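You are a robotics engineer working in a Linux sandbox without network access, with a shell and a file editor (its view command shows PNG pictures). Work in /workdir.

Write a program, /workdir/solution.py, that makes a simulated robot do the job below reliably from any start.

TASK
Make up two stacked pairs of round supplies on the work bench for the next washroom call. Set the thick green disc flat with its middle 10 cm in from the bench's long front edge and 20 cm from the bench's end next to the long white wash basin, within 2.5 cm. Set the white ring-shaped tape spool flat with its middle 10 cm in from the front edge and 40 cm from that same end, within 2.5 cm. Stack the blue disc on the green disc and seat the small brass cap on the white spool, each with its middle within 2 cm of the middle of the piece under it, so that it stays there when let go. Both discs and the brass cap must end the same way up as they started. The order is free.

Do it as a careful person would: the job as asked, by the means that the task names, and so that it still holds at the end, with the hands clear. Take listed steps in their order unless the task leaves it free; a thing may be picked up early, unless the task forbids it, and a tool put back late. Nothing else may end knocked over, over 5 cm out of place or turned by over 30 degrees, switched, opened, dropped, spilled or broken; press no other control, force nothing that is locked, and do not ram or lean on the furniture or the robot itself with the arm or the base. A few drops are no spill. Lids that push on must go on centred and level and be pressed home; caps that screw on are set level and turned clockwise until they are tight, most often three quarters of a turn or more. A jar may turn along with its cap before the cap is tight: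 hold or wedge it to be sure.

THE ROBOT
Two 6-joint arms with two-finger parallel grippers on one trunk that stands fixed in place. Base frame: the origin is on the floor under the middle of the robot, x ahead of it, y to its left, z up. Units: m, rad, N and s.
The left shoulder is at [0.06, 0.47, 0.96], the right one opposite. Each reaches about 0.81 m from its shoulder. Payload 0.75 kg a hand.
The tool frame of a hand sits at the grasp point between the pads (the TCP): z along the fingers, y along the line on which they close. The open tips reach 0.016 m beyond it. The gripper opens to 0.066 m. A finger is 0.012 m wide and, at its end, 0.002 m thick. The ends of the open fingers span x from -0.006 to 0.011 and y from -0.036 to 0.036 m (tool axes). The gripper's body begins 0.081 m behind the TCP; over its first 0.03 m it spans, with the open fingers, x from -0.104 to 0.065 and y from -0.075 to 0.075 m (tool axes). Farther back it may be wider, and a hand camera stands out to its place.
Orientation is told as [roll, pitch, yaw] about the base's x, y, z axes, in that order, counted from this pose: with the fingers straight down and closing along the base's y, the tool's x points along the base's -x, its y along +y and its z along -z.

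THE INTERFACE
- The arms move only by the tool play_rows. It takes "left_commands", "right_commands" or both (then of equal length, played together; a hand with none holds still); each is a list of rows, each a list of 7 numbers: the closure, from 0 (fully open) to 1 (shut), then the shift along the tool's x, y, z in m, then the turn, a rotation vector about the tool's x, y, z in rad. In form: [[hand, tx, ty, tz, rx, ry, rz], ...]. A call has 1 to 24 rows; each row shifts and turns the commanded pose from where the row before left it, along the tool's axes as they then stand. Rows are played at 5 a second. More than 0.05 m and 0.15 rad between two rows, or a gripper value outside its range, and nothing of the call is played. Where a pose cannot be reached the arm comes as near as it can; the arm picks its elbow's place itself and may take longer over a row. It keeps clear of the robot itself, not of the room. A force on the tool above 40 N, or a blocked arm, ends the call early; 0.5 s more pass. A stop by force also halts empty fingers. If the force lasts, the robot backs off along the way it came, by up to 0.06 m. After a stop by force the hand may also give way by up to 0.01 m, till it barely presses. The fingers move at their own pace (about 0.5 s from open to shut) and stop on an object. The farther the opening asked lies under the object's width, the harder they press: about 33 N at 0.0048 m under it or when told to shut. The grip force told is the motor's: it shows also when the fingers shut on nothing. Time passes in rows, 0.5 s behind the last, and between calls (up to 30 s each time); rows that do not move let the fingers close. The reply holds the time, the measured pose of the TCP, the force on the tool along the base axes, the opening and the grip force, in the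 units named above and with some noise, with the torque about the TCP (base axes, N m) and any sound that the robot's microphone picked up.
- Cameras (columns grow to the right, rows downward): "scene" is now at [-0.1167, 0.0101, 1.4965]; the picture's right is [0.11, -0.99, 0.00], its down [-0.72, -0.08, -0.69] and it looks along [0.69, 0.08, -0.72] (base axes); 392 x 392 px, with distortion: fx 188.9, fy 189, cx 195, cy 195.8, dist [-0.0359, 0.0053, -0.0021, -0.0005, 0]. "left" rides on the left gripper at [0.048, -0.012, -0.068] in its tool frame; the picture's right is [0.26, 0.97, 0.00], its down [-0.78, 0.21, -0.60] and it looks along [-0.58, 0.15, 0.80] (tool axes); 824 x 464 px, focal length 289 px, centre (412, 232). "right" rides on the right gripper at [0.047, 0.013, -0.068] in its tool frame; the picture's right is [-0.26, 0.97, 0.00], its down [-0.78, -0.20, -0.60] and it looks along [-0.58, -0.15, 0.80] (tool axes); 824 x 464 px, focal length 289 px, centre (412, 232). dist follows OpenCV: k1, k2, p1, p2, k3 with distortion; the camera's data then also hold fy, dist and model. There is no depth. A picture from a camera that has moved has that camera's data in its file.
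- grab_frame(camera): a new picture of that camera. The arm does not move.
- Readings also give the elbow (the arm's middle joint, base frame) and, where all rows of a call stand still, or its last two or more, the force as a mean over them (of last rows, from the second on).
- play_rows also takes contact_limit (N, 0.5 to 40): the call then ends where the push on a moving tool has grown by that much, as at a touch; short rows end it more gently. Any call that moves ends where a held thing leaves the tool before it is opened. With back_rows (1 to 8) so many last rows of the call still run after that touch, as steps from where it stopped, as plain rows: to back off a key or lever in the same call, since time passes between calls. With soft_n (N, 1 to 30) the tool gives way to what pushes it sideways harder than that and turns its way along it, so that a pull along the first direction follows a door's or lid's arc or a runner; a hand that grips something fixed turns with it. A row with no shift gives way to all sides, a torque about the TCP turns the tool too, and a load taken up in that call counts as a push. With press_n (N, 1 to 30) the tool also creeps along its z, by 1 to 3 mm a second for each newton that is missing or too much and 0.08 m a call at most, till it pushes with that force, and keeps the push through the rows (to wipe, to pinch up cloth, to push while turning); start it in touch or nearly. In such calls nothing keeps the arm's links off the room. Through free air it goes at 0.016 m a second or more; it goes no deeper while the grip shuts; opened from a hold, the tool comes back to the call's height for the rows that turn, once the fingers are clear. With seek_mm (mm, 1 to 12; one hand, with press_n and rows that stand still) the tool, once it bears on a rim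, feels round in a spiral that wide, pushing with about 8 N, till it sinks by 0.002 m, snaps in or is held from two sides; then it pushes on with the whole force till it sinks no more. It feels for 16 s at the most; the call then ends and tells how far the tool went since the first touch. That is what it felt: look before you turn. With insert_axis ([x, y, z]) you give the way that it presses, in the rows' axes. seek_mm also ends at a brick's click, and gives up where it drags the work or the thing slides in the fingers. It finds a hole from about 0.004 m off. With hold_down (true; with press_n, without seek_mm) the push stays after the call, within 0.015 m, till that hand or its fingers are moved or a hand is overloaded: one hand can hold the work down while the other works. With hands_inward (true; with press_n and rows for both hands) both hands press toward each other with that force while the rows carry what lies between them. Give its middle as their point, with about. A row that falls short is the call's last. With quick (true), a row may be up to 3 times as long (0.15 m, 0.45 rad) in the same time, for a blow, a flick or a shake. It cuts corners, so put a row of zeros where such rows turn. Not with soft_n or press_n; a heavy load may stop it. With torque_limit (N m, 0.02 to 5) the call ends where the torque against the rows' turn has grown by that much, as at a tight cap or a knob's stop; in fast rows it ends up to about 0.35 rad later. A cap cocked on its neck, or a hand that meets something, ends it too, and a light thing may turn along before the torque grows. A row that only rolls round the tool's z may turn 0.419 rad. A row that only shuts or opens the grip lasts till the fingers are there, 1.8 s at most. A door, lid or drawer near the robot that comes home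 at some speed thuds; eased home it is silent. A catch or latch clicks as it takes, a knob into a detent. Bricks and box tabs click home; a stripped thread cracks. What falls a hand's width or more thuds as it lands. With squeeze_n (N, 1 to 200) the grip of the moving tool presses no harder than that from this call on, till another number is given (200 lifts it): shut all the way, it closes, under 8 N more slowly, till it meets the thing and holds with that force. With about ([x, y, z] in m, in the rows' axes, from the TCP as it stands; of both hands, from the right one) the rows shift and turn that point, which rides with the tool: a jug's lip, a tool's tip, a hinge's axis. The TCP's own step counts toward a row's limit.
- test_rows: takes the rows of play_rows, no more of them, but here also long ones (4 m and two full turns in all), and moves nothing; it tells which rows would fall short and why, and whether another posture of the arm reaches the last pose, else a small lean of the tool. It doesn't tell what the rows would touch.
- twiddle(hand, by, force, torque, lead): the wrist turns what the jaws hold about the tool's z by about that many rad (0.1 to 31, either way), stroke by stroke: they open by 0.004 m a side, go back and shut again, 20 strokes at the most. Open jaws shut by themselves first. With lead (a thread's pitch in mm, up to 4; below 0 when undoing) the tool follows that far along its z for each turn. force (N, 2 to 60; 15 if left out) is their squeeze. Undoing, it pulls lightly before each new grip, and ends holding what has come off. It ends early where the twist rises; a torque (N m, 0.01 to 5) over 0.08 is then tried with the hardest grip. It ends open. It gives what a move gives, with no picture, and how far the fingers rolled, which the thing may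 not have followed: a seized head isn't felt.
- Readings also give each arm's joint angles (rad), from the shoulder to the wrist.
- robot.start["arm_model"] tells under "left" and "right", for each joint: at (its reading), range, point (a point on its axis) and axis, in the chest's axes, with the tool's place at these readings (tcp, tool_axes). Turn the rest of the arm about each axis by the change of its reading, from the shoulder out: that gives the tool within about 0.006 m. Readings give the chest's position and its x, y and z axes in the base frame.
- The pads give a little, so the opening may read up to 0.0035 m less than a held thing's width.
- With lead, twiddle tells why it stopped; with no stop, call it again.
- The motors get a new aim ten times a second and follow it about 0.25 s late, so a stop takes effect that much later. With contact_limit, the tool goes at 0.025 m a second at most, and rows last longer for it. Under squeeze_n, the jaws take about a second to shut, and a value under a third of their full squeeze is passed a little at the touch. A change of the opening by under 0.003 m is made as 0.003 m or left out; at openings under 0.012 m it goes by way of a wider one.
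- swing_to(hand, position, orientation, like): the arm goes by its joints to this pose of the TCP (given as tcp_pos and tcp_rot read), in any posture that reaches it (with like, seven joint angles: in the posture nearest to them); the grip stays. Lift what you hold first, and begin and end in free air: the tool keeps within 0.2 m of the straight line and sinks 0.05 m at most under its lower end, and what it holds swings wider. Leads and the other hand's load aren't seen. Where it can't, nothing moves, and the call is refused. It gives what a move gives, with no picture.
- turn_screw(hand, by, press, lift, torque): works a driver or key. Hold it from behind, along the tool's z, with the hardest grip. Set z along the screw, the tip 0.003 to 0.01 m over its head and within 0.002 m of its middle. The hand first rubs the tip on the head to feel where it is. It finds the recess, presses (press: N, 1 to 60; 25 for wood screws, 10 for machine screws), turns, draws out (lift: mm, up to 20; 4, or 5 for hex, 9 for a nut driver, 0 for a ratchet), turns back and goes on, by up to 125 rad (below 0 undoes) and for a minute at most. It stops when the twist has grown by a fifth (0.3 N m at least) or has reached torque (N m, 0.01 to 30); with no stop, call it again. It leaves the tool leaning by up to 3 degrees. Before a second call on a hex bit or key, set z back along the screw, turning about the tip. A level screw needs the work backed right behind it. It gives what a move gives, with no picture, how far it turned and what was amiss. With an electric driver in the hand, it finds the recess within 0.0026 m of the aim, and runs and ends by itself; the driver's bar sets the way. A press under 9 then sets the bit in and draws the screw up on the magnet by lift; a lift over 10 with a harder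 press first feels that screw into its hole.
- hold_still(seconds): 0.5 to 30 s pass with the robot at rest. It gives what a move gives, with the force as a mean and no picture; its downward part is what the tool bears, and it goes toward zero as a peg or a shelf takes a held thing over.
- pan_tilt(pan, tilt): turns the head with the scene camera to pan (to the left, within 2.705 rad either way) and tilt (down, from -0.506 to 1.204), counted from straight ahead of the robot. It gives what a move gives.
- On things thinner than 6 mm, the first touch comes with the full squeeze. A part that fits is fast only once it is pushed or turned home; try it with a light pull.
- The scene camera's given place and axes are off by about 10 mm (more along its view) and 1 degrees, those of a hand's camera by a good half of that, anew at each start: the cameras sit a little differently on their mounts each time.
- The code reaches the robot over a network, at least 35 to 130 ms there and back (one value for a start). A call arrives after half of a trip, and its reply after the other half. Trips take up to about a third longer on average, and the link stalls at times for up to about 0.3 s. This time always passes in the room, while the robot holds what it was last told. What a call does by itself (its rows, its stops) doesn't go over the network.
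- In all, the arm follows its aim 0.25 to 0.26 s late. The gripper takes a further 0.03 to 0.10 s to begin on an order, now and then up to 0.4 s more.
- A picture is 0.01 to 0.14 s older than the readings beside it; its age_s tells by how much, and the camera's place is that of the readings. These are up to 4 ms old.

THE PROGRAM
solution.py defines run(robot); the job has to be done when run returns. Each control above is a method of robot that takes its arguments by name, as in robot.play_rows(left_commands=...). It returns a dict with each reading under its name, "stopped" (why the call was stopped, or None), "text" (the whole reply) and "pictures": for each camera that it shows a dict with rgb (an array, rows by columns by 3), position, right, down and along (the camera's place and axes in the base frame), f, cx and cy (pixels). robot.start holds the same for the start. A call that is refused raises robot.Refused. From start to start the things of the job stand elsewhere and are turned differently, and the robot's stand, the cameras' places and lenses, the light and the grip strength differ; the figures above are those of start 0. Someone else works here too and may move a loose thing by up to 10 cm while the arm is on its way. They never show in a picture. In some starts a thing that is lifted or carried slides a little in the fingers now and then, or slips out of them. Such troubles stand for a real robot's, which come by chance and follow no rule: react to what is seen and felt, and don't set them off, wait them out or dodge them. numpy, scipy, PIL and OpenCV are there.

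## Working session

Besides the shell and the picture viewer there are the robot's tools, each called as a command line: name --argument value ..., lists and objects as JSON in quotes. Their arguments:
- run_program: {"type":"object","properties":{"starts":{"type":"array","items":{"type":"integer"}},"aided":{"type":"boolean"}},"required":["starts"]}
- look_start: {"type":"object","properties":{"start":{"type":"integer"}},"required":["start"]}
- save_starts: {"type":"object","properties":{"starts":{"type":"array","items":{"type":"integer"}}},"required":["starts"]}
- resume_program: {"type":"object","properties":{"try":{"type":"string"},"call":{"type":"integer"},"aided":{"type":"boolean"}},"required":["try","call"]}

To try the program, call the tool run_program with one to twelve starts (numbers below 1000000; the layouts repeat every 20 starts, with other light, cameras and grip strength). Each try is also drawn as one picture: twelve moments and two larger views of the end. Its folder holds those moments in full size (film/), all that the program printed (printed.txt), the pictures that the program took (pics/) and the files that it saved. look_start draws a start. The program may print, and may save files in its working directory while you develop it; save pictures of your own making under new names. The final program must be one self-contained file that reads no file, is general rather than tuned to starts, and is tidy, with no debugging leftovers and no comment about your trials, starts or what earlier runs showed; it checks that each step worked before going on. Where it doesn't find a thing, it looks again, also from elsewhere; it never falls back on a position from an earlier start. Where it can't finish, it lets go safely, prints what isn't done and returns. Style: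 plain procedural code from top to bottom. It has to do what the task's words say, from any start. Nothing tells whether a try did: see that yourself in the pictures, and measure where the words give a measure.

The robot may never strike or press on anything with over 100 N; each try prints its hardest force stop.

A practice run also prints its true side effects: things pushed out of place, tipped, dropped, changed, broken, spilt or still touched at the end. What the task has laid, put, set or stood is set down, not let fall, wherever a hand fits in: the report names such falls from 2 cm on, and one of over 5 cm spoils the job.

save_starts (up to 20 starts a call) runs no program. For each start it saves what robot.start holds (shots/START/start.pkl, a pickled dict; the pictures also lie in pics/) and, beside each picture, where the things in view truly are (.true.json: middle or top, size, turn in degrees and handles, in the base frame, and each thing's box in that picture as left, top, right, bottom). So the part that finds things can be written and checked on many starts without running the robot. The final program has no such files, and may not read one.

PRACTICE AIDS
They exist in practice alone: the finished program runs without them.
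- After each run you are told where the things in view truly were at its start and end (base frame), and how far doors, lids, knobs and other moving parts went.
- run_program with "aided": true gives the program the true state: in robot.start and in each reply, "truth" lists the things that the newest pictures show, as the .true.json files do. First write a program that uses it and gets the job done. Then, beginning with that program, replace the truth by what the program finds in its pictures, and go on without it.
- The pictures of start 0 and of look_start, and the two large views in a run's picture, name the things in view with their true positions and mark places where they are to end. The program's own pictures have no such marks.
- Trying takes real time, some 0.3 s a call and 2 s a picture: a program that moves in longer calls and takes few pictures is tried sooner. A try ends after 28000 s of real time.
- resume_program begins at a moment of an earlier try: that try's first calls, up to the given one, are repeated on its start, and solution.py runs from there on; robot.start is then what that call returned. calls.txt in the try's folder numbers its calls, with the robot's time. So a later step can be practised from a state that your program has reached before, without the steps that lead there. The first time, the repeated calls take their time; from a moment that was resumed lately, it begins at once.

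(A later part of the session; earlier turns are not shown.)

```bash
cd /workdir; ls; ls dev; wc -l dev/p_*.py; ls runs | tail -15
```

```text
dev
pics
runs
shots
solution.py
start0
an1.py
an10.py
an11.py
an12.py
an13.py
an14.py
an15.py
an16.py
an17.py
an18.py
an19.py
an2.py
an20.py
an21.py
an22.py
an23.py
an24.py
an25.py
an26.py
an27.py
an28.py
an29.py
an3.py
an30.py
an4.py
an5.py
an6.py
an7.py
an8.py
an9.py
bak1
bak2
bak3
bak4
build.sh
build_hook.sh
build_with.sh
dbg.py
ed.py
evalsee.py
explore1.py
explore2.py
explore3.py
explore4.py
explore5.py
explore6.py
faces.py
hook_drag.py
hook_drop.py
hook_far.py
kin.py
lib.py
mont.py
p_arm.py
p_do.py
p_head.py
p_see.py
show.py
v0.pkl
v1.pkl
vis0.py
  209 dev/p_arm.py
  603 dev/p_do.py
  102 dev/p_head.py
  454 dev/p_see.py
 1368 total
029_start10
029_start11
029_start17
029_start3
029_start9
030_start100
030_start101
030_start102
030_start103
030_start104
030_start105
030_start106
030_start107
030_start108
030_start109
```

```bash
cd /workdir; cat runs/030_start106/printed.txt; cat runs/030_start106/trace.txt | cut -c1-220 | head -150
```

```text
Note: the blue disc slipped out of the right hand.
Note: the blue disc is not where it was.
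Not in place: blue disc.
        opening 0.0881 0.0661 0.0 [-0.2  0.1  0. ] 
        opening 0.066 0.0661 0.0 [-1.   0.7 -0.4] 
        opening 0.0881 0.0661 0.1 [-0.1  0.  -0.1] 
        opening 0.066 0.0661 0.1 [-0.3  0.5 -0.2] 
   11.2 move l [ 400.  240. 1100.]  err [-1.6  0.   3.5] elb 1.61 j4 -0.2 j5 1.22 F [-8.8, 8.5, -5.9] op 0.0661  
        LOOK 0 l tw [ 3.9  1.7 -4. ] eye 1.00  |cap [548 269 869][-2 -7  9] 0.96 d8 |blue [533 156 871][-2 -5 11] 0.99 d8 |spool [570 333 870][-2 -8 10] 0.97 d8
        bench [502.2] [] {}
   15.2 move l [ 360.  380. 1120.]  err [-4.4  1.   3.7] elb 1.83 j4 0.0 j5 1.32 F [12.0, -4.0, 6.3] op 0.0661  
   17.9 move r [ 420. -220. 1060.]  err [-0.4 -0.4  3.9] elb 1.59 j4 -0.2 j5 1.16 F [-9.9, -9.6, -5.1] op 0.0661  
        LOOK 1 r tw [ 0.  -1.7  0.7] eye 0.99  |cap [551 268 861][ 1 -8  1] 0.58 d15 |blue [538 156 859][ 3 -5 -1] 0.99 d11 |green [ 652 -152  862][ 1 -5  2] 0.98 d9
        bench [502.2 502.2] [-263.] {'green': array([602.2, -63. , 865.6]), 'spool': array([602.2, 137. , 865.6])}
   21.4 move r [ 360. -380. 1120.]  err [-4.4 -1.1  3.3] elb 1.77 j4 -0.0 j5 1.41 F [9.0, 4.7, 4.9] op 0.0661  
   25.1 move l [ 440.  100. 1040.]  err [-0.4  0.8 -1.3] elb 1.31 j4 -0.3 j5 1.12 F [-11.4, 14.2, -4.8] op 0.0661  
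        LOOK 2 l tw [ 4.3  1.4 -3.6] eye 1.00  |cap [552 269 865][ 2 -7  5] 0.89 d8 |blue [533 153 870][-2 -8 10] 0.99 d6 |spool [569 330 870][ -3 -11  10] 0.94 d8
        bench [502.2 502.2 496.6] [-263.] {'green': array([602.2, -63. , 870.8]), 'spool': array([602.2, 137. , 870.8])}
   29.6 move l [ 360.  380. 1120.]  err [-1.2 -0.3  1.9] elb 1.82 j4 0.0 j5 1.32 F [10.1, -4.7, 5.3] op 0.0661  
   31.9 move r [ 440. -320. 1040.]  err [ 0.9 -0.1  1.2] elb 1.67 j4 -0.0 j5 1.21 F [-11.6, -6.6, -4.5] op 0.0661  
        LOOK 3 r tw [-0.5 -1.6  0.6] eye 0.99  |green [ 652 -150  861][ 1 -3  1] 0.52 d10
        bench [502.2 502.2 496.6 505.6] [-263.  -262.3] {'green': array([603.4, -62.2, 865.6]), 'spool': array([601.3, 137.8, 865.6])}
PLAN ('green', 'right', array([ 651.7, -150.3,  860.7]), array([603.4, -62.2, 865.6]), None, 'tilt 35 yaw 28 37 cost 2.1')
   35.8 move r [ 621.4 -166.6  947.8]  err [-0.4  0.3 -2.7] elb 1.07 j4 0.0 j5 0.83 F [-18.5, -10.2, -2.2] op 0.0661  
        opening 0.066 0.0661 0.1 [0.2 0.3 0.1] 
        LOOK 4 r tw [-0.4 -1.2  0.4] eye 0.99  |green [ 655 -151  859][ 4 -4 -1] 0.98 d3
   39.6 move r [ 640.5 -158.7  908.1]  err [ 0.9 -0.3 -0.6] elb 0.99 j4 0.0 j5 0.77 F [-15.0, -7.8, 2.0] op 0.0661  
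        LOOK 5 r tw [-0.2 -1.5  0.1] eye 0.99  |green [ 656 -151  859][ 5 -4 -1] 0.98 d3
   41.7 move r [ 650.5 -153.8  881.2]  err [-0.8 -0.5 -1.1] elb 0.93 j4 0.0 j5 0.77 F [-22.6, -11.3, 0.5] op 0.0661  
        LOOK 6 r tw [-0.2 -1.5 -0.3] eye 0.99  |green [ 656 -151  859][ 5 -4 -1] 0.91 d2
        opening 0 0.0497 17.0 [1.3 0.7 0.4] 
   45.6 move r [ 648.2 -155.1  899.2]  err [  0.   -0.5 -11.1] elb 0.93 j4 0.0 j5 0.80 F [22.8, 13.5, -4.4] op 0.0497  
   47.1 move r [ 648.2 -155.1  899.2] trim err [ 0.1 -1.9 -2.7] elb 0.89 j4 0.0 j5 0.84 F [-0.5, -1.4, -9.3] op 0.0497  
   49.5 move r [597.8 -66.4 899.3]  err [0.9 0.1 3.6] elb 0.88 j4 0.0 j5 0.82 F [-21.8, -16.8, -0.6] op 0.0497  
        LOOK 7 r tw [-0.  -1.7 -0.1] eye 0.99  |green [604 -64 881][ 6 -4 -1] 0.88 d1 held_at [ 7.8 -0.  19.9]
   51.5 move r [599.3 -65.2 885.5]  err [1.3 1.3 3.7] elb 0.87 j4 0.0 j5 0.80 F [-7.7, -5.4, 2.7] op 0.0497  
   52.5 move r [599.3 -65.2 885.5] trim err [-0.8 -0.8 -5.3] elb 0.89 j4 0.0 j5 0.79 F [1.9, 0.3, 4.8] op 0.0497  
   53.6 move r [599.3 -65.2 885.5] trim err [-0.7  0.1  0.5] elb 0.86 j4 0.0 j5 0.82 F [-17.0, -12.7, -0.9] op 0.0497  
        LOOK 8 r tw [ 0.2 -1.5 -0.6] eye 0.99  |green [604 -63 864][ 6 -4 -1] 0.88 d1 held_at [ 7.5 -0.2 20.7]
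   55.5 move r [597.2 -65.3 876.7] TOUCH [-0.5 -0.3 -5.6] err [ 0.9 -0.1  3.7] elb 0.89 j4 0.0 j5 0.79 F [13.0, 9.1, 10.1] op 0.0497  
        relax [0.1 0.1 0. ] [-1.3, -0.6, 0.9] 
        opening 0.066 0.0658 0.1 [-1.  -1.9 -3.4] 
   59.8 move r [592.7 -70.6 905.2]  err [-1.2 -0.5 -4.4] elb 0.91 j4 0.0 j5 0.83 F [24.0, 16.9, -1.6] op 0.0658  
   61.6 move r [574.5 -84.  942. ]  err [-0.9 -1.3 -2. ] elb 1.03 j4 0.0 j5 0.85 F [23.4, 15.9, -0.6] op 0.0658  
        opening 0.066 0.0658 0.0 [-0.2  0.   0.2] 
        LOOK 9 r tw [ 0.  -2.1  0.4] eye 0.99  |cap [557 277 857][ 7  1 -3] 0.94 d12 |blue [541 160 857][ 6 -1 -3] 0.97 d7 |green [603 -62 859][ 5 -3 -1] 0.99 d3
PLAN ('spool', 'left', array([569.1, 329.9, 869.6]), array([601.3, 137.8, 865.6]), None, 'tilt 25 yaw -15 -32 cost 0.3')
   68.2 move r [ 360. -380. 1120.]  err [-3.8 -1.8  8. ] elb 1.76 j4 0.0 j5 1.41 F [2.5, 2.5, -8.2] op 0.0658  
   71.5 move l [544.6 336.6 954.8]  err [1.1 1.9 0. ] elb 1.69 j4 0.1 j5 0.73 F [-14.6, 2.8, -0.2] op 0.0661  
        opening 0.065 0.0661 0.1 [0.9 0.1 0.9] 
        LOOK 10 l tw [ 3.1  1.9 -4. ] eye 1.00  |cap [555 273 865][ 5 -3  5] 0.89 d4 |blue [539 161 867][4 0 7] 0.81 d6 |spool [574 339 868][ 2 -2  8] 0.93 d4
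   75.6 move l [562.8 341.9 917. ]  err [2.  2.1 0.5] elb 1.68 j4 0.0 j5 0.64 F [-14.9, 3.8, 1.0] op 0.0661  
        LOOK 11 l tw [ 3.2  1.9 -4.7] eye 1.00  |cap [554 273 866][ 4 -3  6] 0.99 d3 |spool [575 339 868][ 3 -2  8] 0.99 d3
   78.1 move l [570.5 339.6 887.8]  err [-1.3  1.1 -1.6] elb 1.68 j4 0.0 j5 0.58 F [-2.5, 1.3, 5.6] op 0.0661  
        LOOK 12 l tw [ 3.2  2.1 -5.4] eye 1.00  |cap [553 273 866][ 3 -3  6] 0.91 d3 |spool [575 338 867][ 3 -3  7] 0.98 d2
        opening 0 0.0403 19.0 [ 0.5 -1.5 -0.6] 
   82.8 move l [565.9 340.3 917.6]  err [ 0.1  0.4 -6.2] elb 1.66 j4 0.0 j5 0.65 F [0.6, 0.6, -9.3] op 0.0403  
   83.9 move l [565.9 340.3 917.6] trim err [-0.3  1.  -3.2] elb 1.67 j4 0.0 j5 0.64 F [16.9, -3.0, -2.3] op 0.0403  
   87.7 move l [596.6 140.6 916.9]  err [-0.4 -0.5  0.6] elb 1.06 j4 -0.0 j5 0.89 F [-12.7, 7.9, 0.6] op 0.0399  
        LOOK 13 l tw [ 3.3  1.3 -6.4] eye 1.00  |spool [598 139 895][ 0 -4 10] 0.83 d1 held_at [ 8.5 -0.3 21.2]
   89.8 move l [600.4 138.7 895.5]  err [ 1.4 -1.4  1.4] elb 1.05 j4 -0.0 j5 0.85 F [-14.8, 8.6, 2.1] op 0.0399  
   90.9 move l [600.4 138.7 895.5] trim err [ 1.6  0.3 -0.5] elb 1.05 j4 -0.0 j5 0.85 F [-0.9, -0.3, 3.0] op 0.0399  
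        LOOK 14 l tw [ 4.3  1.7 -7.3] eye 1.00  |spool [605 137 872][ 1 -5 10] 0.90 d1 held_at [ 7.7 -0.2 22.3]
   92.9 move l [597.2 140.3 886. ] TOUCH [-3.1  1.6 -2.4] err [1.7 0.3 6.6] elb 1.10 j4 -0.0 j5 0.81 F [19.8, -11.4, 3.5] op 0.0399  
        relax [-0.2  0.2  0. ] [3.5, -2.3, -2.4] 
        opening 0.065 0.0648 0.2 [-0.2  0.1 -0.2] 
   96.9 move l [594.9 143.2 921.4]  err [-0.2  0.4 -6.3] elb 1.08 j4 -0.0 j5 0.87 F [-0.8, 0.9, -8.9] op 0.0648  
   98.8 move l [580.3 152.2 957.4]  err [-1.4  0.4 -3.2] elb 1.14 j4 -0.0 j5 0.92 F [13.6, -8.6, -3.2] op 0.0648  
        opening 0.066 0.0648 0.0 [-0.2  0.1  0.3] 
        LOOK 15 l tw [ 3.6  1.2 -6.2] eye 1.00  |spool [602 138 869][ 1 -6  9] 0.97 d4 |green [593 -63 868][-5 -4  8] 0.86 d7
PLAN ('cap', 'left', array([552.8, 273.3, 865.5]), array([601.7, 137.7, 883.1]), 'spool', 'tilt 25 yaw -22 -32 cost 0.2')
  103.1 move l [529.2 282.7 956.2]  err [0.6 1.7 3.8] elb 1.67 j4 0.0 j5 0.74 F [17.8, -7.7, 0.4] op 0.0648  
        opening 0.042 0.0416 0.1 [-0.7  0.3 -0.3] 
        LOOK 16 l tw [ 3.5  1.8 -3.8] eye 1.00  |cap [554 272 865][ 4 -4  5] 0.98 d4 |blue [540 158 867][ 5 -3  7] 0.94 d5 |spool [603 144 869][2 0 9] 0.86 d7 |green [606 -64 865][ 8 -5  5] 0.84 d11
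  107.8 move l [543.  276.5 919.3]  err [-0.2 -0.1  1.5] elb 1.68 j4 0.0 j5 0.64 F [-13.7, 5.6, 1.4] op 0.0416  
        LOOK 17 l tw [ 3.4  1.8 -4.6] eye 1.00  |cap [553 271 866][ 3 -5  6] 0.98 d3 |blue [538 157 866][ 3 -4  6] 0.96 d4
  110.4 move l [549.6 272.8 891.3]  err [ 0.6 -0.7  2.1] elb 1.67 j4 0.0 j5 0.58 F [-8.5, 4.2, 3.0] op 0.0416  
        LOOK 18 l tw [ 3.5  1.5 -4.5] eye 1.00  |cap [553 272 866][ 3 -4  6] 0.90 d2 |blue [538 157 866][ 3 -4  6] 0.88 d4
        opening 0 0.0189 16.9 [ 1.4 -0.9  0.5] 
  115.0 move l [548.1 272.6 924.5]  err [1.  0.6 0.6] elb 1.63 j4 0.0 j5 0.68 F [-0.8, 0.8, -9.9] op 0.0189  
  118.5 move l [600.2 138.6 923.8]  err [-1.   0.1 -3.7] elb 1.00 j4 -0.0 j5 0.93 F [-20.3, 13.7, -3.2] op 0.0189  
        LOOK 19 l tw [ 3.4  1.3 -4.4] eye 1.00  |cap [600 138 890][ 2 -6  6] 0.76 d1 |spool [603 138 867][ 2 -6  7] 0.82 d3 |green [600 -66 867][ 2 -7  7] 0.81 d6 held_at [12.8 -0.3 27.2]
  120.1 move l [602.8 138.4 917.9] trim err [ 0.5  1.3 -0.2] elb 1.01 j4 0.0 j5 0.90 F [3.9, -2.6, 6.1] op 0.0189  
        LOOK 20 l tw [ 3.3  0.2 -4.5] eye 1.00  |cap [604 139 888][ 2 -5  7] 0.77 d1 |spool [603 138 868][ 2 -6  8] 0.85 d3 |green [600 -66 868][ 2 -7  8] 0.84 d6 held_at [13.2 -0.3 26.8]
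  121.9 move l [601.1 140.  908. ] TOUCH [-0.1 -0.4 -6.6] err [ 2.1 -0.7  3.1] elb 1.03 j4 0.0 j5 0.87 F [18.0, -11.1, 8.6] op 0.0189  
        relax [0.  0.  0.1] [-4.4, 1.3, 0.8] 
        LOOK 21 l tw [ 3.2  0.3 -4.5] eye 1.00  |cap [605 138 881][ 3 -6  6] 0.71 d1 |spool [603 138 868][ 2 -6  8] 0.73 d2 |green [601 -66 868][ 3 -7  8] 0.76 d6 held_at [13.  -0.2 27.1]
        opening 0.042 0.042 0.0 [-0.3  0.  -2.1] 
  126.5 move l [599.  141.7 938. ]  err [-0.3  0.3 -4.9] elb 1.03 j4 0.0 j5 0.92 F [0.3, -0.5, -9.6] op 0.042  
  128.2 move l [583.3 151.2 974.1]  err [-0.4  0.9 -2.2] elb 1.08 j4 -0.0 j5 0.97 F [22.9, -13.5, 0.8] op 0.042  
        opening 0.066 0.0661 0.1 [-0.3  0.1  0.3] 
        LOOK 22 l tw [ 3.6  1.1 -4.2] eye 1.00  |cap [605 138 880][ 3 -6  5] 0.85 d4 |spool [603 138 869][ 2 -6  9] 0.72 d4 |green [601 -65 867][ 3 -6  7] 0.90 d7
PLAN ('blue', 'left', array([537.9, 156.7, 866. ]), array([547.6,  17.2, 865.6]), None, 'tilt 30 yaw -33 -43 cost 0.7')
  134.8 move l [512.9 173.1 952.4]  err [-0.2 -0.4  3.9] elb 1.61 j4 -0.0 j5 0.63 F [16.9, -9.5, -0.1] op 0.0661  
        opening 0.065 0.0661 0.1 [-0.2  0.1  0. ] 
        LOOK 23 l tw [ 4.   0.8 -4.2] eye 1.00  |cap [607 136 880][ 5 -8  5] 0.95 d6 |blue [536 155 869][ 1 -6  9] 0.98 d4 |spool [601 138 869][ 0 -6  9] 0.80 d5
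  139.0 move l [524.8 162.9 917.9]  err [-0.3  0.2  1.4] elb 1.59 j4 -0.0 j5 0.56 F [-14.6, 9.8, 1.9] op 0.0661  
        LOOK 24 l tw [ 3.9  0.8 -4.2] eye 1.00  |cap [607 137 881][ 5 -7  6] 0.91 d5 |blue [536 155 869][ 1 -6  9] 0.97 d3 |spool [600 139 869][-1 -5  9] 0.78 d5
  141.6 move l [532.2 157.8 890.1]  err [-0.2 -1.2  0.6] elb 1.57 j4 0.0 j5 0.51 F [-12.6, 6.2, 2.1] op 0.0661  
        LOOK 25 l tw [ 3.5  0.7 -4.3] eye 1.00  |cap [607 137 881][ 5 -7  6] 0.92 d4 |blue [537 155 868][ 2 -6  8] 0.98 d2 |spool [599 139 869][-2 -5  9] 0.77 d4
        opening 0 0.0409 18.9 [2.3 0.1 0. ] 
  146.2 move l [530.8 159.  918.9]  err [ 1.4  0.5 -0.7] elb 1.53 j4 -0.0 j5 0.60 F [0.5, 1.0, -10.1] op 0.0409  
  149.7 move l [545.1  19.5 918.7]  err [-1.3 -0.5 -2.7] elb 0.90 j4 -0.0 j5 0.87 F [-21.6, 19.3, -2.1] op 0.0409  
        LOOK 26 l tw [ 3.9  0.1 -4.2] eye 1.00  |blue [547  17 893][ 2 -7  8] 0.88 d1 |green [603 -69 867][  5 -10   7] 0.70 d9 held_at [ 9.5  0.2 21.6]
  151.9 move l [545.6  18.8 897.2]  err [-0.7  0.5 -3.6] elb 0.94 j4 0.0 j5 0.81 F [5.5, -5.6, 5.8] op 0.0409  
  153.0 move l [545.6  18.8 897.2] trim err [ 1.1  0.2 -0.5] elb 0.93 j4 0.0 j5 0.81 F [-19.8, 17.5, -2.5] op 0.0409  
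        LOOK 27 l tw [ 3.7 -0.3 -4.3] eye 1.00  |blue [549  17 874][ 1 -7  9] 0.84 d1 |green [606 -73 867][  8 -14   7] 0.69 d6 held_at [10.   0.1 20.9]
  155.2 move l [544.4  20.3 886.4] TOUCH [-0.4  0.7 -5.8] err [ 1.9 -0.6  4.5] elb 0.96 j4 0.0 j5 0.78 F [18.5, -16.7, 4.4] op 0.0409  
        relax [0.  0.  0.1] [-4.3, 3.6, -2.1] 
        opening 0.065 0.0648 0.1 [0.2 0.1 0.3] 
  159.3 move l [542.7  23.3 919.9]  err [ 0.2  0.  -2. ] elb 0.95 j4 -0.0 j5 0.84 F [2.0, -1.9, -8.5] op 0.0648  
  160.9 move l [527.5  37.2 956.3]  err [-0.1  0.8  0.7] elb 1.05 j4 -0.0 j5 0.86 F [21.0, -19.8, 1.1] op 0.0648  
        opening 0.066 0.0648 0.0 [-0.2  0.2  0.3] 
        LOOK 28 l tw [ 4.1  0.2 -4.2] eye 1.00  |cap [603 136 882][ 1 -8  7] 0.90 d4 |blue [548  18 869][ 0 -6  9] 0.96 d4 |spool [600 135 870][-1 -9 10] 0.79 d4 |green [599 -66 868][ 1 -7  8] 0.97 d5
PLAN ('blue', 'right', array([548.4,  17.6, 869.1]), array([603.3, -62.4, 880.8]), 'green', 'tilt 40 yaw 45 37 cost 2.9')
  167.9 move l [ 360.  380. 1120.]  err [-4.6  0.1 10.4] elb 1.80 j4 0.0 j5 1.34 F [7.4, -4.0, 1.2] op 0.0648  
  172.7 move r [521.1  -9.7 954.7]  err [-0.2 -0.3 -1.5] elb 1.07 j4 0.0 j5 0.74 F [-16.5, -18.3, -3.4] op 0.0658  
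        opening 0.065 0.0658 0.0 [0.  0.3 0.1] 
        LOOK 29 r tw [ 0.3 -2.   0.4] eye 0.99  |cap [611 144 871][ 9  0 -4] 0.96 d9 |blue [554  20 859][ 6 -4 -1] 0.98 d4 |spool [608 141 858][ 7 -3 -2] 0.77 d8 |green [602 -62 860][ 4 -3  0] 0.98 d4
  177.2 move r [540.9   7.5 905.1]  err [-1.  -0.4 -1.7] elb 0.96 j4 0.0 j5 0.70 F [-17.2, -17.3, 0.4] op 0.0658  
        LOOK 30 r tw [ 0.4 -1.8  0.5] eye 0.99  |cap [613 146 871][11  2 -4] 0.91 d8 |blue [554  20 858][ 6 -4 -2] 0.96 d3 |spool [607 139 858][ 6 -5 -2] 0.78 d8 |green [603 -62 859][ 5 -3 -1] 0.98 d3
  179.5 move r [549.2  15.5 879.1]  err [-1.  -0.1 -1.1] elb 0.89 j4 0.0 j5 0.68 F [-19.2, -19.0, 1.8] op 0.0658  
        LOOK 31 r tw [ 0.2 -1.8  0.5] eye 0.99  |blue [554  20 858][ 6 -4 -2] 0.94 d2 |green [604 -62 858][ 6 -3 -2] 0.86 d3
        opening 0 0.0416 17.2 [1.1 1.2 0.9] 
  183.9 move r [544.9  12.2 910.8]  err [-0.4 -0.9 -9.9] elb 0.90 j4 0.0 j5 0.73 F [21.8, 21.5, -5.1] op 0.0416  
  185.0 move r [544.9  12.2 910.8] trim err [-0.1 -0.4 -0.5] elb 0.87 j4 0.0 j5 0.77 F [-1.7, -1.3, -9.0] op 0.0416  
  188.1 move r [597.1 -67.  911.5]  err [-8.  11.8 -2.5] elb 0.99 j4 0.0 j5 0.70 F [-1.1, -0.9, -1.0] op 0.0 STOP stopped in row 7 (right hand): the held thing left the tool; the commanded pose is now the measured one 
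PRINT Note: the blue disc slipped out of the right hand.
        opening 0.042 0.0416 0.0 [0. 0. 0.] 
  192.4 move r [ 574.6  -66.8 1023.6] TOUCH [-14.1 -13.  133.9] err [ 0.4 -1.4 19.3] elb 0.84 j4 0.0 j5 0.96 F [-0.5, -0.4, -9.3] op 0.0416  
        opening 0.066 0.0658 0.1 [-0.5 -1.3 -0.5] 
  199.2 move l [ 400.  240. 1100.]  err [-0.3  1.1 -3.2] elb 1.65 j4 -0.2 j5 1.18 F [-9.6, 9.6, -6.4] op 0.0648  
        LOOK 32 l tw [ 3.9  1.8 -4.1] eye 1.00  |cap [603 138 880][ 1 -6  5] 0.98 d10 |blue [565 -16 870][-2 -2 10] 0.91 d10 |spool [598 139 869][-3 -5  9] 0.50 d9 |green [599 -65 866][ 1 -6  6] 0.53 d11
  201.9 move l [ 360.  380. 1120.]  err [-1.8  0.5  2.3] elb 1.83 j4 0.0 j5 1.31 F [11.1, -5.3, 5.2] op 0.0648  
  204.6 move r [ 420. -220. 1060.]  err [0.4 0.7 5.4] elb 1.55 j4 -0.2 j5 1.21 F [-10.2, -9.3, -5.4] op 0.0658  
        LOOK 33 r tw [ 0.  -1.8  0.7] eye 0.99  |blue [571 -17 859][ 4 -3 -1] 0.72 d9 |spool [605 141 858][ 4 -3 -2] 0.55 d13 |green [602 -62 859][ 4 -3 -1] 0.64 d9
  208.7 move r [561.6 -54.2 944.3]  err [-0.3  0.2 -1.2] elb 0.86 j4 0.6 j5 1.03 F [-24.8, -14.0, -3.2] op 0.0658  
        LOOK 34 r tw [-0.3 -1.9 -0.6] eye 0.99  |cap [609 152 873][ 7  8 -2] 0.97 d10 |blue [572 -14 860][5 0 0] 0.85 d4 |green [602 -60 861][ 4 -1  1] 0.87 d3
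      dq [ 201.1 -499.5  372.1] lag [10.3  5.4  5.2] rise [8.1 0.5 1.3] fall [47.4 10.2  9. ]
  211.7 move r [547.9 -37.1 945.5]  err [-0.2 -0.3 -0.1] elb 0.37 j4 0.0 j5 1.39 F [-19.3, -17.9, -4.5] op 0.0658  
        LOOK 35 r tw [ 0.2 -1.9  0.1] eye 0.99  |blue [572 -17 860][ 5 -3  0] 0.98 d4 |green [602 -62 861][ 4 -3  1] 0.94 d4
  214.7 move r [532.6 -21.6 944.3]  err [0.1 1.1 0.8] elb 0.84 j4 -0.5 j5 1.04 F [0.6, 0.1, 3.3] op 0.0658  
        LOOK 36 r tw [ 0.5 -1.5  0.3] eye 0.99  |cap [612 137 872][10 -7 -3] 0.95 d6 |blue [572 -21 860][ 5 -7  0] 0.97 d4 |spool [610 135 859][ 9 -9 -1] 0.80 d6 |green [603 -66 859][ 5 -7 -1] 0.93 d4
PLAN ('blue', 'left', array([572.4, -21.1, 859.6]), array([602.7, -66. , 881.2]), 'green', 'tilt 50 yaw -29 -45 cost 10.9')
  220.4 move r [ 360. -380. 1120.]  err [-5.1 -1.1  5.9] elb 1.77 j4 -0.0 j5 1.41 F [0.4, 2.1, -8.4] op 0.0658  
  225.3 move l [532.2   1.  943.8]  err [-1.8 -1.2 -5.8] elb 1.24 j4 -0.8 j5 0.47 F [-12.1, 17.4, 0.4] op 0.0648  
        opening 0.065 0.0648 0.0 [ 0.3 -0.5  0.5] 
        LOOK 37 l tw [ 5.7 -0.5 -1.3] eye 1.00  |cap [598 136 884][-4 -8  9] 0.81 d5 |blue [562 -21 870][-5 -7 10] 0.95 d3 |green [594 -67 869][-4 -8  9] 0.88 d4
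  229.3 move l [542.9 -10.9 912.6]  err [ 0.4  1.6 -3.1] elb 1.19 j4 -0.7 j5 0.39 F [-13.4, 15.4, 3.4] op 0.0648  
  230.4 move l [542.9 -10.9 912.6] trim err [ 0.   0.3 -1.9] elb 1.18 j4 -0.6 j5 0.40 F [-13.0, 18.1, 1.6] op 0.0648  
        LOOK 38 l tw [ 5.5 -0.6 -1.7] eye 1.00  |blue [563 -21 870][-4 -7 10] 0.96 d3 |green [594 -66 869][-4 -7  9] 0.82 d4
  232.4 move l [556.  -17.6 889. ]  err [ 1.3  0.2 -0.4] elb 1.09 j4 -0.6 j5 0.39 F [-14.2, 17.1, 3.1] op 0.0648  
        LOOK 39 l tw [ 5.6 -1.  -1.7] eye 1.00  |blue [563 -22 870][-4 -8 10] 0.95 d2 |green [593 -65 870][-5 -6 10] 0.58 d4
```

```bash
cd /workdir; cat runs/030_start106/trace.txt | cut -c1-260 | tail -n +150; ls runs/030_start106 runs/030_start106/film
```

```text
        LOOK 39 l tw [ 5.6 -1.  -1.7] eye 1.00  |blue [563 -22 870][-4 -8 10] 0.95 d2 |green [593 -65 870][-5 -6 10] 0.58 d4
        opening 0 0.0409 19.6 [ 1.7 -0.1  0.7] 
  236.8 move l [552.  -13.6 922.2]  err [ -0.7   1.3 -21.7] elb 1.10 j4 -0.6 j5 0.45 F [11.9, -13.1, -7.9] op 0.0409  
  238.4 move l [552.  -13.6 922.2]  err [ -0.7  -0.3 -11.3] elb 1.10 j4 -0.6 j5 0.45 F [13.4, -16.0, -7.2] op 0.0409  
  239.9 move l [552.  -13.6 922.2] trim err [-0.2  0.1 -4.4] elb 1.10 j4 -0.6 j5 0.45 F [14.3, -19.6, -5.6] op 0.0409  
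      dq [ 345.  -684.5  220.4] lag [  1.2  49.2 -20.8] rise [  8.5  14.4 -14.8] fall [54.  34.1 -1.4]
  243.5 move l [598.6 -62.  924.2]  err [-0.9 -0.2  3.9] elb 0.42 j4 0.1 j5 0.67 F [-23.4, 21.6, -0.4] op 0.0409  
        LOOK 40 l tw [ 5.1 -0.7 -2.5] eye 1.00  |blue [603 -67 907][ 2 -6 11] 0.89 d1 |green [598 -64 872][ 0 -5 12] 0.81 d2 held_at [12.5  0.4 18.7]
      dq [-38.  111.  -58.1] lag [0. 0. 0.] rise [  8.5  14.4 -14.8] fall [54.  34.1 -1.4]
  245.9 move l [592.9 -60.1 921.3] trim err [ 0.4  0.6 -6.5] elb 0.53 j4 0.0 j5 0.61 F [13.1, -12.6, 3.5] op 0.0409 STOP stopped in row 5 (left hand): the force on the tool passed its limit at 40 N (the readings are from after the stop); the commanded pose is 
      dq [ -5.4 -53.3  37.3] lag [-5.4  2.8 -0.2] rise [ 8.5 10.4 -6. ] fall [54.  22.1  1.5]
  246.9 move l [592.9 -60.1 921.3] trim err [ 2.8 -0.2 16.1] elb 0.47 j4 0.0 j5 0.65 F [2.2, -0.6, 1.3] op 0.0409  
      dq [-28.2  43.6 -34. ] lag [0. 0. 0.] rise [ 8.5 10.4 -6. ] fall [54.  22.1  1.5]
  248.7 move l [592.9 -60.1 921.3]  err [ 1.1 -1.3 22.7] elb 0.52 j4 0.0 j5 0.62 F [-6.6, 6.3, -2.2] op 0.0409 STOP stopped in row 5 (left hand): the force on the tool passed its limit at 40 N (the readings are from after the stop); the commanded pose is now t
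      dq [  5.3 -12.2   3.2] lag [ -9.7 -13.4   6.9] rise [-2.4 10.4 -5. ] fall [50.4 22.1  4.8]
  250.3 move l [592.9 -60.1 921.3]  err [ 2.  -1.7 23.8] elb 0.50 j4 0.0 j5 0.62 F [-6.8, 6.0, 2.1] op 0.0409  
      dq [12.1 -3.7 -3.2] lag [ -8.5 -17.1   7.5] rise [-6.1 -1.6 -4.4] fall [49.1 18.1  6.4]
  252.0 move l [592.9 -60.1 921.3]  err [ 2.3 -2.2 16.9] elb 0.51 j4 0.0 j5 0.61 F [-15.3, 14.3, -0.2] op 0.0409  
      dq [ 0.9 21.6 -3. ] lag [-11.3  -7.5   6.4] rise [-9.2 -5.1 -4.4] fall [48.1 16.9  6.4]
  253.4 move l [592.9 -60.1 921.3]  err [ 0.8 -0.5  6.7] elb 0.52 j4 0.0 j5 0.61 F [-25.7, 24.8, -1.9] op 0.0409  
        LOOK 41 l tw [ 5.1 -0.9 -2.9] eye 1.00  |blue [599 -66 907][ 1 -7 11] 0.88 d1 |green [597 -64 871][-1 -5 11] 0.80 d2 held_at [12.7  0.2 18.2]
      dq [-19.8  27.3 -19.9] lag [0. 0. 0.] rise [-9.2 -5.1 -4.4] fall [48.1 16.9  6.4]
  255.5 move l [591.  -58.  910.1] TOUCH [0.3 1.  5.5] err [ 3.  -1.6 23.4] elb 0.55 j4 0.0 j5 0.59 F [-14.3, 14.8, -4.1] op 0.0409 STOP stopped in row 6 (left hand): the force on the tool passed its limit at 40 N (the readings are from after the stop); the co
        relax [ 0.6 -0.4  9.3] [-21.2, 20.5, -3.8] 
        opening 0.065 0.0648 0.2 [ 0.1  0.3 -4.2] 
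      dq [-88.9  48.   24.3] lag [ 31.7 -11.3   1.6] rise [-12.5  -8.9  -0.8] fall [38.3 15.6  7.6]
  259.6 move l [589.2 -54.1 964.8]  err [-0.6 -0.3 14.1] elb 0.58 j4 0.0 j5 0.63 F [27.3, -27.4, 1.7] op 0.0648  
      dq [14.6  6.8 -8.7] lag [-14.3  -8.2   5. ] rise [-13.6  -8.9  -1.3] fall [37.9 15.6  6. ]
  261.0 move l [589.2 -54.1 964.8]  err [ 0.  -0.3  1.5] elb 0.59 j4 0.0 j5 0.62 F [-24.4, 23.3, -3.7] op 0.0648  
  263.1 move l [ 567.1  -31.8 1003.6]  err [ 0.1 -0.   8.3] elb 0.85 j4 0.0 j5 0.57 F [24.0, -25.1, 2.3] op 0.0648  
        opening 0.066 0.0648 0.1 [0.  0.2 0.2] 
        LOOK 42 l tw [ 5.  -0.9 -3. ] eye 1.00  TILT blue 97 [-0.149, -0.613, 0.021]
PRINT Note: the blue disc is not where it was.
        opening 0.0868 0.0648 0.0 [0.1 0.2 0.4] 
        opening 0.066 0.0648 0.1 [-0.9  0.3 -0.5] 
  272.0 move l [ 400.  240. 1100.]  err [ 2.3 -0.6 -6.6] elb 1.65 j4 -0.1 j5 1.16 F [-8.8, 7.9, -3.5] op 0.0648  
        LOOK 43 l tw [ 3.8  1.3 -4.2] eye 1.00  TILT blue 97 [-0.335, -0.5, 0.021] |cap [604 138 882][ 2 -6  7] 0.98 d10 |spool [600 139 871][-1 -5 11] 0.49 d9 |green [598 -62 870][ 1 -3 10] 0.65 d11
  275.0 move l [ 360.  380. 1120.]  err [-4.2  0.6 -1.2] elb 1.83 j4 0.0 j5 1.33 F [9.5, -3.7, 3.8] op 0.0648  
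  277.7 move r [ 420. -220. 1060.]  err [ 2.2  0.9 -2.4] elb 1.57 j4 -0.2 j5 1.19 F [-6.3, -5.0, -1.2] op 0.0658  
        LOOK 44 r tw [-0.  -1.6  0.7] eye 0.99  TILT blue 97 [-0.117, -0.29, 0.021] |spool [604 139 858][ 3 -5 -2] 0.47 d13 |green [601 -63 859][ 4 -4 -1] 0.61 d9
  280.8 move r [ 360. -380. 1120.]  err [-0.8 -0.5  1.7] elb 1.76 j4 -0.0 j5 1.40 F [11.8, 5.1, 5.9] op 0.0658  
  284.4 move l [ 440.  100. 1040.]  err [ 2.2 -1.3 -4.6] elb 1.29 j4 -0.3 j5 1.13 F [-11.5, 15.0, -8.0] op 0.0648  
        LOOK 45 l tw [ 4.3  1.4 -3.8] eye 1.00  TILT blue 97 [-0.117, -0.29, 0.021] |cap [603 136 880][ 1 -8  5] 0.94 d8 |spool [597 136 870][-4 -8 10] 0.50 d8 |green [594 -61 872][-3 -2 12] 0.77 d9
  288.8 move l [ 360.  380. 1120.]  err [-2.1  0.3  0.9] elb 1.82 j4 0.0 j5 1.32 F [11.9, -5.8, 5.8] op 0.0648  
  291.1 move r [ 440. -320. 1040.]  err [ 0.4 -1.9 -1.7] elb 1.68 j4 -0.0 j5 1.20 F [-12.8, -6.0, -4.6] op 0.0658  
        LOOK 46 r tw [-0.5 -1.9  0.5] eye 0.99  TILT blue 97 [-0.117, -0.29, 0.021]
  293.8 move r [ 360. -380. 1120.]  err [-1.3 -0.5  1.7] elb 1.76 j4 0.0 j5 1.42 F [8.9, 3.8, 3.3] op 0.0658  
  295.9 move l [ 440.  360. 1040.]  err [-0.5  0.2 -2. ] elb 1.92 j4 0.0 j5 0.91 F [1.0, 0.3, 7.5] op 0.0648  
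        LOOK 47 l tw [ 3.3  2.2 -4.4] eye 1.00  TILT blue 97 [-0.117, -0.29, 0.021] |spool [600 145 870][-1  1 10] 0.43 d10 |green [599 -60 866][ 2 -1  6] 0.99 d12
  298.5 move l [ 360.  380. 1120.]  err [ 0.1 -0.1  2.3] elb 1.82 j4 -0.0 j5 1.31 F [2.5, 1.0, -8.7] op 0.0648  
  302.3 move r [ 440.  -80. 1040.]  err [-0.1  0.  -2.4] elb 1.12 j4 -0.2 j5 1.27 F [-3.2, -4.9, 0.2] op 0.0658  
        LOOK 48 r tw [ 0.3 -1.5  0.6] eye 0.99  TILT blue 97 [-0.117, -0.29, 0.021] |green [601 -64 860][ 4 -5  0] 0.99 d7
  306.4 move r [ 360. -380. 1120.]  err [0.6 0.2 1.8] elb 1.75 j4 -0.0 j5 1.41 F [11.2, 4.8, 5.5] op 0.0658  
  309.3 move l [ 480.  220. 1060.]  err [ 0.2  0.9 -2.2] elb 1.64 j4 -0.3 j5 0.85 F [-11.6, 8.4, -3.8] op 0.0648  
        LOOK 49 l tw [ 4.6  1.4 -3.2] eye 1.00  TILT blue 97 [-0.117, -0.29, 0.021] |cap [604 137 882][ 2 -7  7] 0.96 d8 |spool [600 139 871][-1 -5 11] 0.81 d7 |green [599 -64 869][ 2 -5  9] 0.96 d9
  312.9 move l [ 360.  380. 1120.]  err [ 0.1 -0.4 -0.5] elb 1.82 j4 0.0 j5 1.32 F [10.9, -4.8, 6.6] op 0.0648  
  316.0 move r [ 480. -200. 1060.]  err [ 0.3 -0.8  0.5] elb 1.51 j4 -0.3 j5 0.99 F [-11.7, -10.5, -4.7] op 0.0658  
        LOOK 50 r tw [ 0.1 -1.9  0.9] eye 0.99  TILT blue 97 [-0.117, -0.29, 0.021] |cap [609 144 871][ 7  0 -4] 0.95 d11 |spool [606 140 859][ 5 -4 -1] 0.79 d11 |green [602 -63 859][ 5 -4 -1] 0.99 d7
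  319.9 move r [ 584.7 -100.7  979.1]  err [ 0.6 -1.1 -3.2] elb 0.85 j4 0.5 j5 1.10 F [-25.2, -11.9, -4.3] op 0.0658  
        LOOK 51 r tw [-0.4 -1.9 -0.5] eye 0.99  TILT blue 97 [-0.117, -0.29, 0.021] |cap [608 152 872][ 6  8 -3] 0.94 d11 |spool [609 165 862][ 8 21  2] 0.28 d12 |green [602 -59 860][5 0 0] 0.92 d4
      dq [ 163.1 -418.4  322.6] lag [-13.7  69.3 -29.5] rise [ 1.   2.6 -6.9] fall [30.1 24.2  3.1]
  323.1 move r [571.1 -83.6 980.2]  err [-0.6 -0.1 -1.2] elb 0.43 j4 0.0 j5 1.42 F [-6.7, -6.2, 1.0] op 0.0658  
        LOOK 52 r tw [ 0.1 -1.8  0. ] eye 0.99  TILT blue 97 [-0.117, -0.29, 0.021] |green [602 -62 860][ 5 -3  0] 0.99 d4
  325.9 move r [558.4 -65.9 979.1]  err [ -1.1  -0.1 -10.2] elb 0.85 j4 -0.5 j5 1.09 F [4.9, 3.0, 4.9] op 0.0658  
        LOOK 53 r tw [ 0.2 -1.8  1.2] eye 0.99  TILT blue 97 [-0.117, -0.29, 0.021] |green [603 -66 860][ 6 -7  0] 0.96 d4
TIPPED? blue [] [] 0.2s truth [([-0.117, -0.29, 0.021], 97, 169.0)]
TIPPED? blue [] [] 0.5s truth [([-0.117, -0.29, 0.021], 97, 169.0)]
PLAN None
        opening 0.0878 0.0658 0.0 [-0.4 -0.1 -1.1] 
  330.8 move r [ 538.7  -66.7 1023.8] TOUCH [-19.1   1.5  42.3] err [ -0.9   2.1 -13.7] elb 0.78 j4 -0.5 j5 1.23 F [0.8, -0.4, -8.0] op 0.0658  
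        opening 0.066 0.0658 0.2 [-0.6 -0.6 -0.4] 
PRINT Not in place: blue disc.
runs/030_start106:
calls.txt
film
film.png
log.pkl
pics
printed.txt
solution.py
trace.txt

runs/030_start106/film:
00_0s.png
01_18s.png
02_44s.png
03_62s.png
04_81s.png
05_105s.png
06_125s.png
07_162s.png
08_192s.png
09_232s.png
10_291s.png
11_334s.png
```

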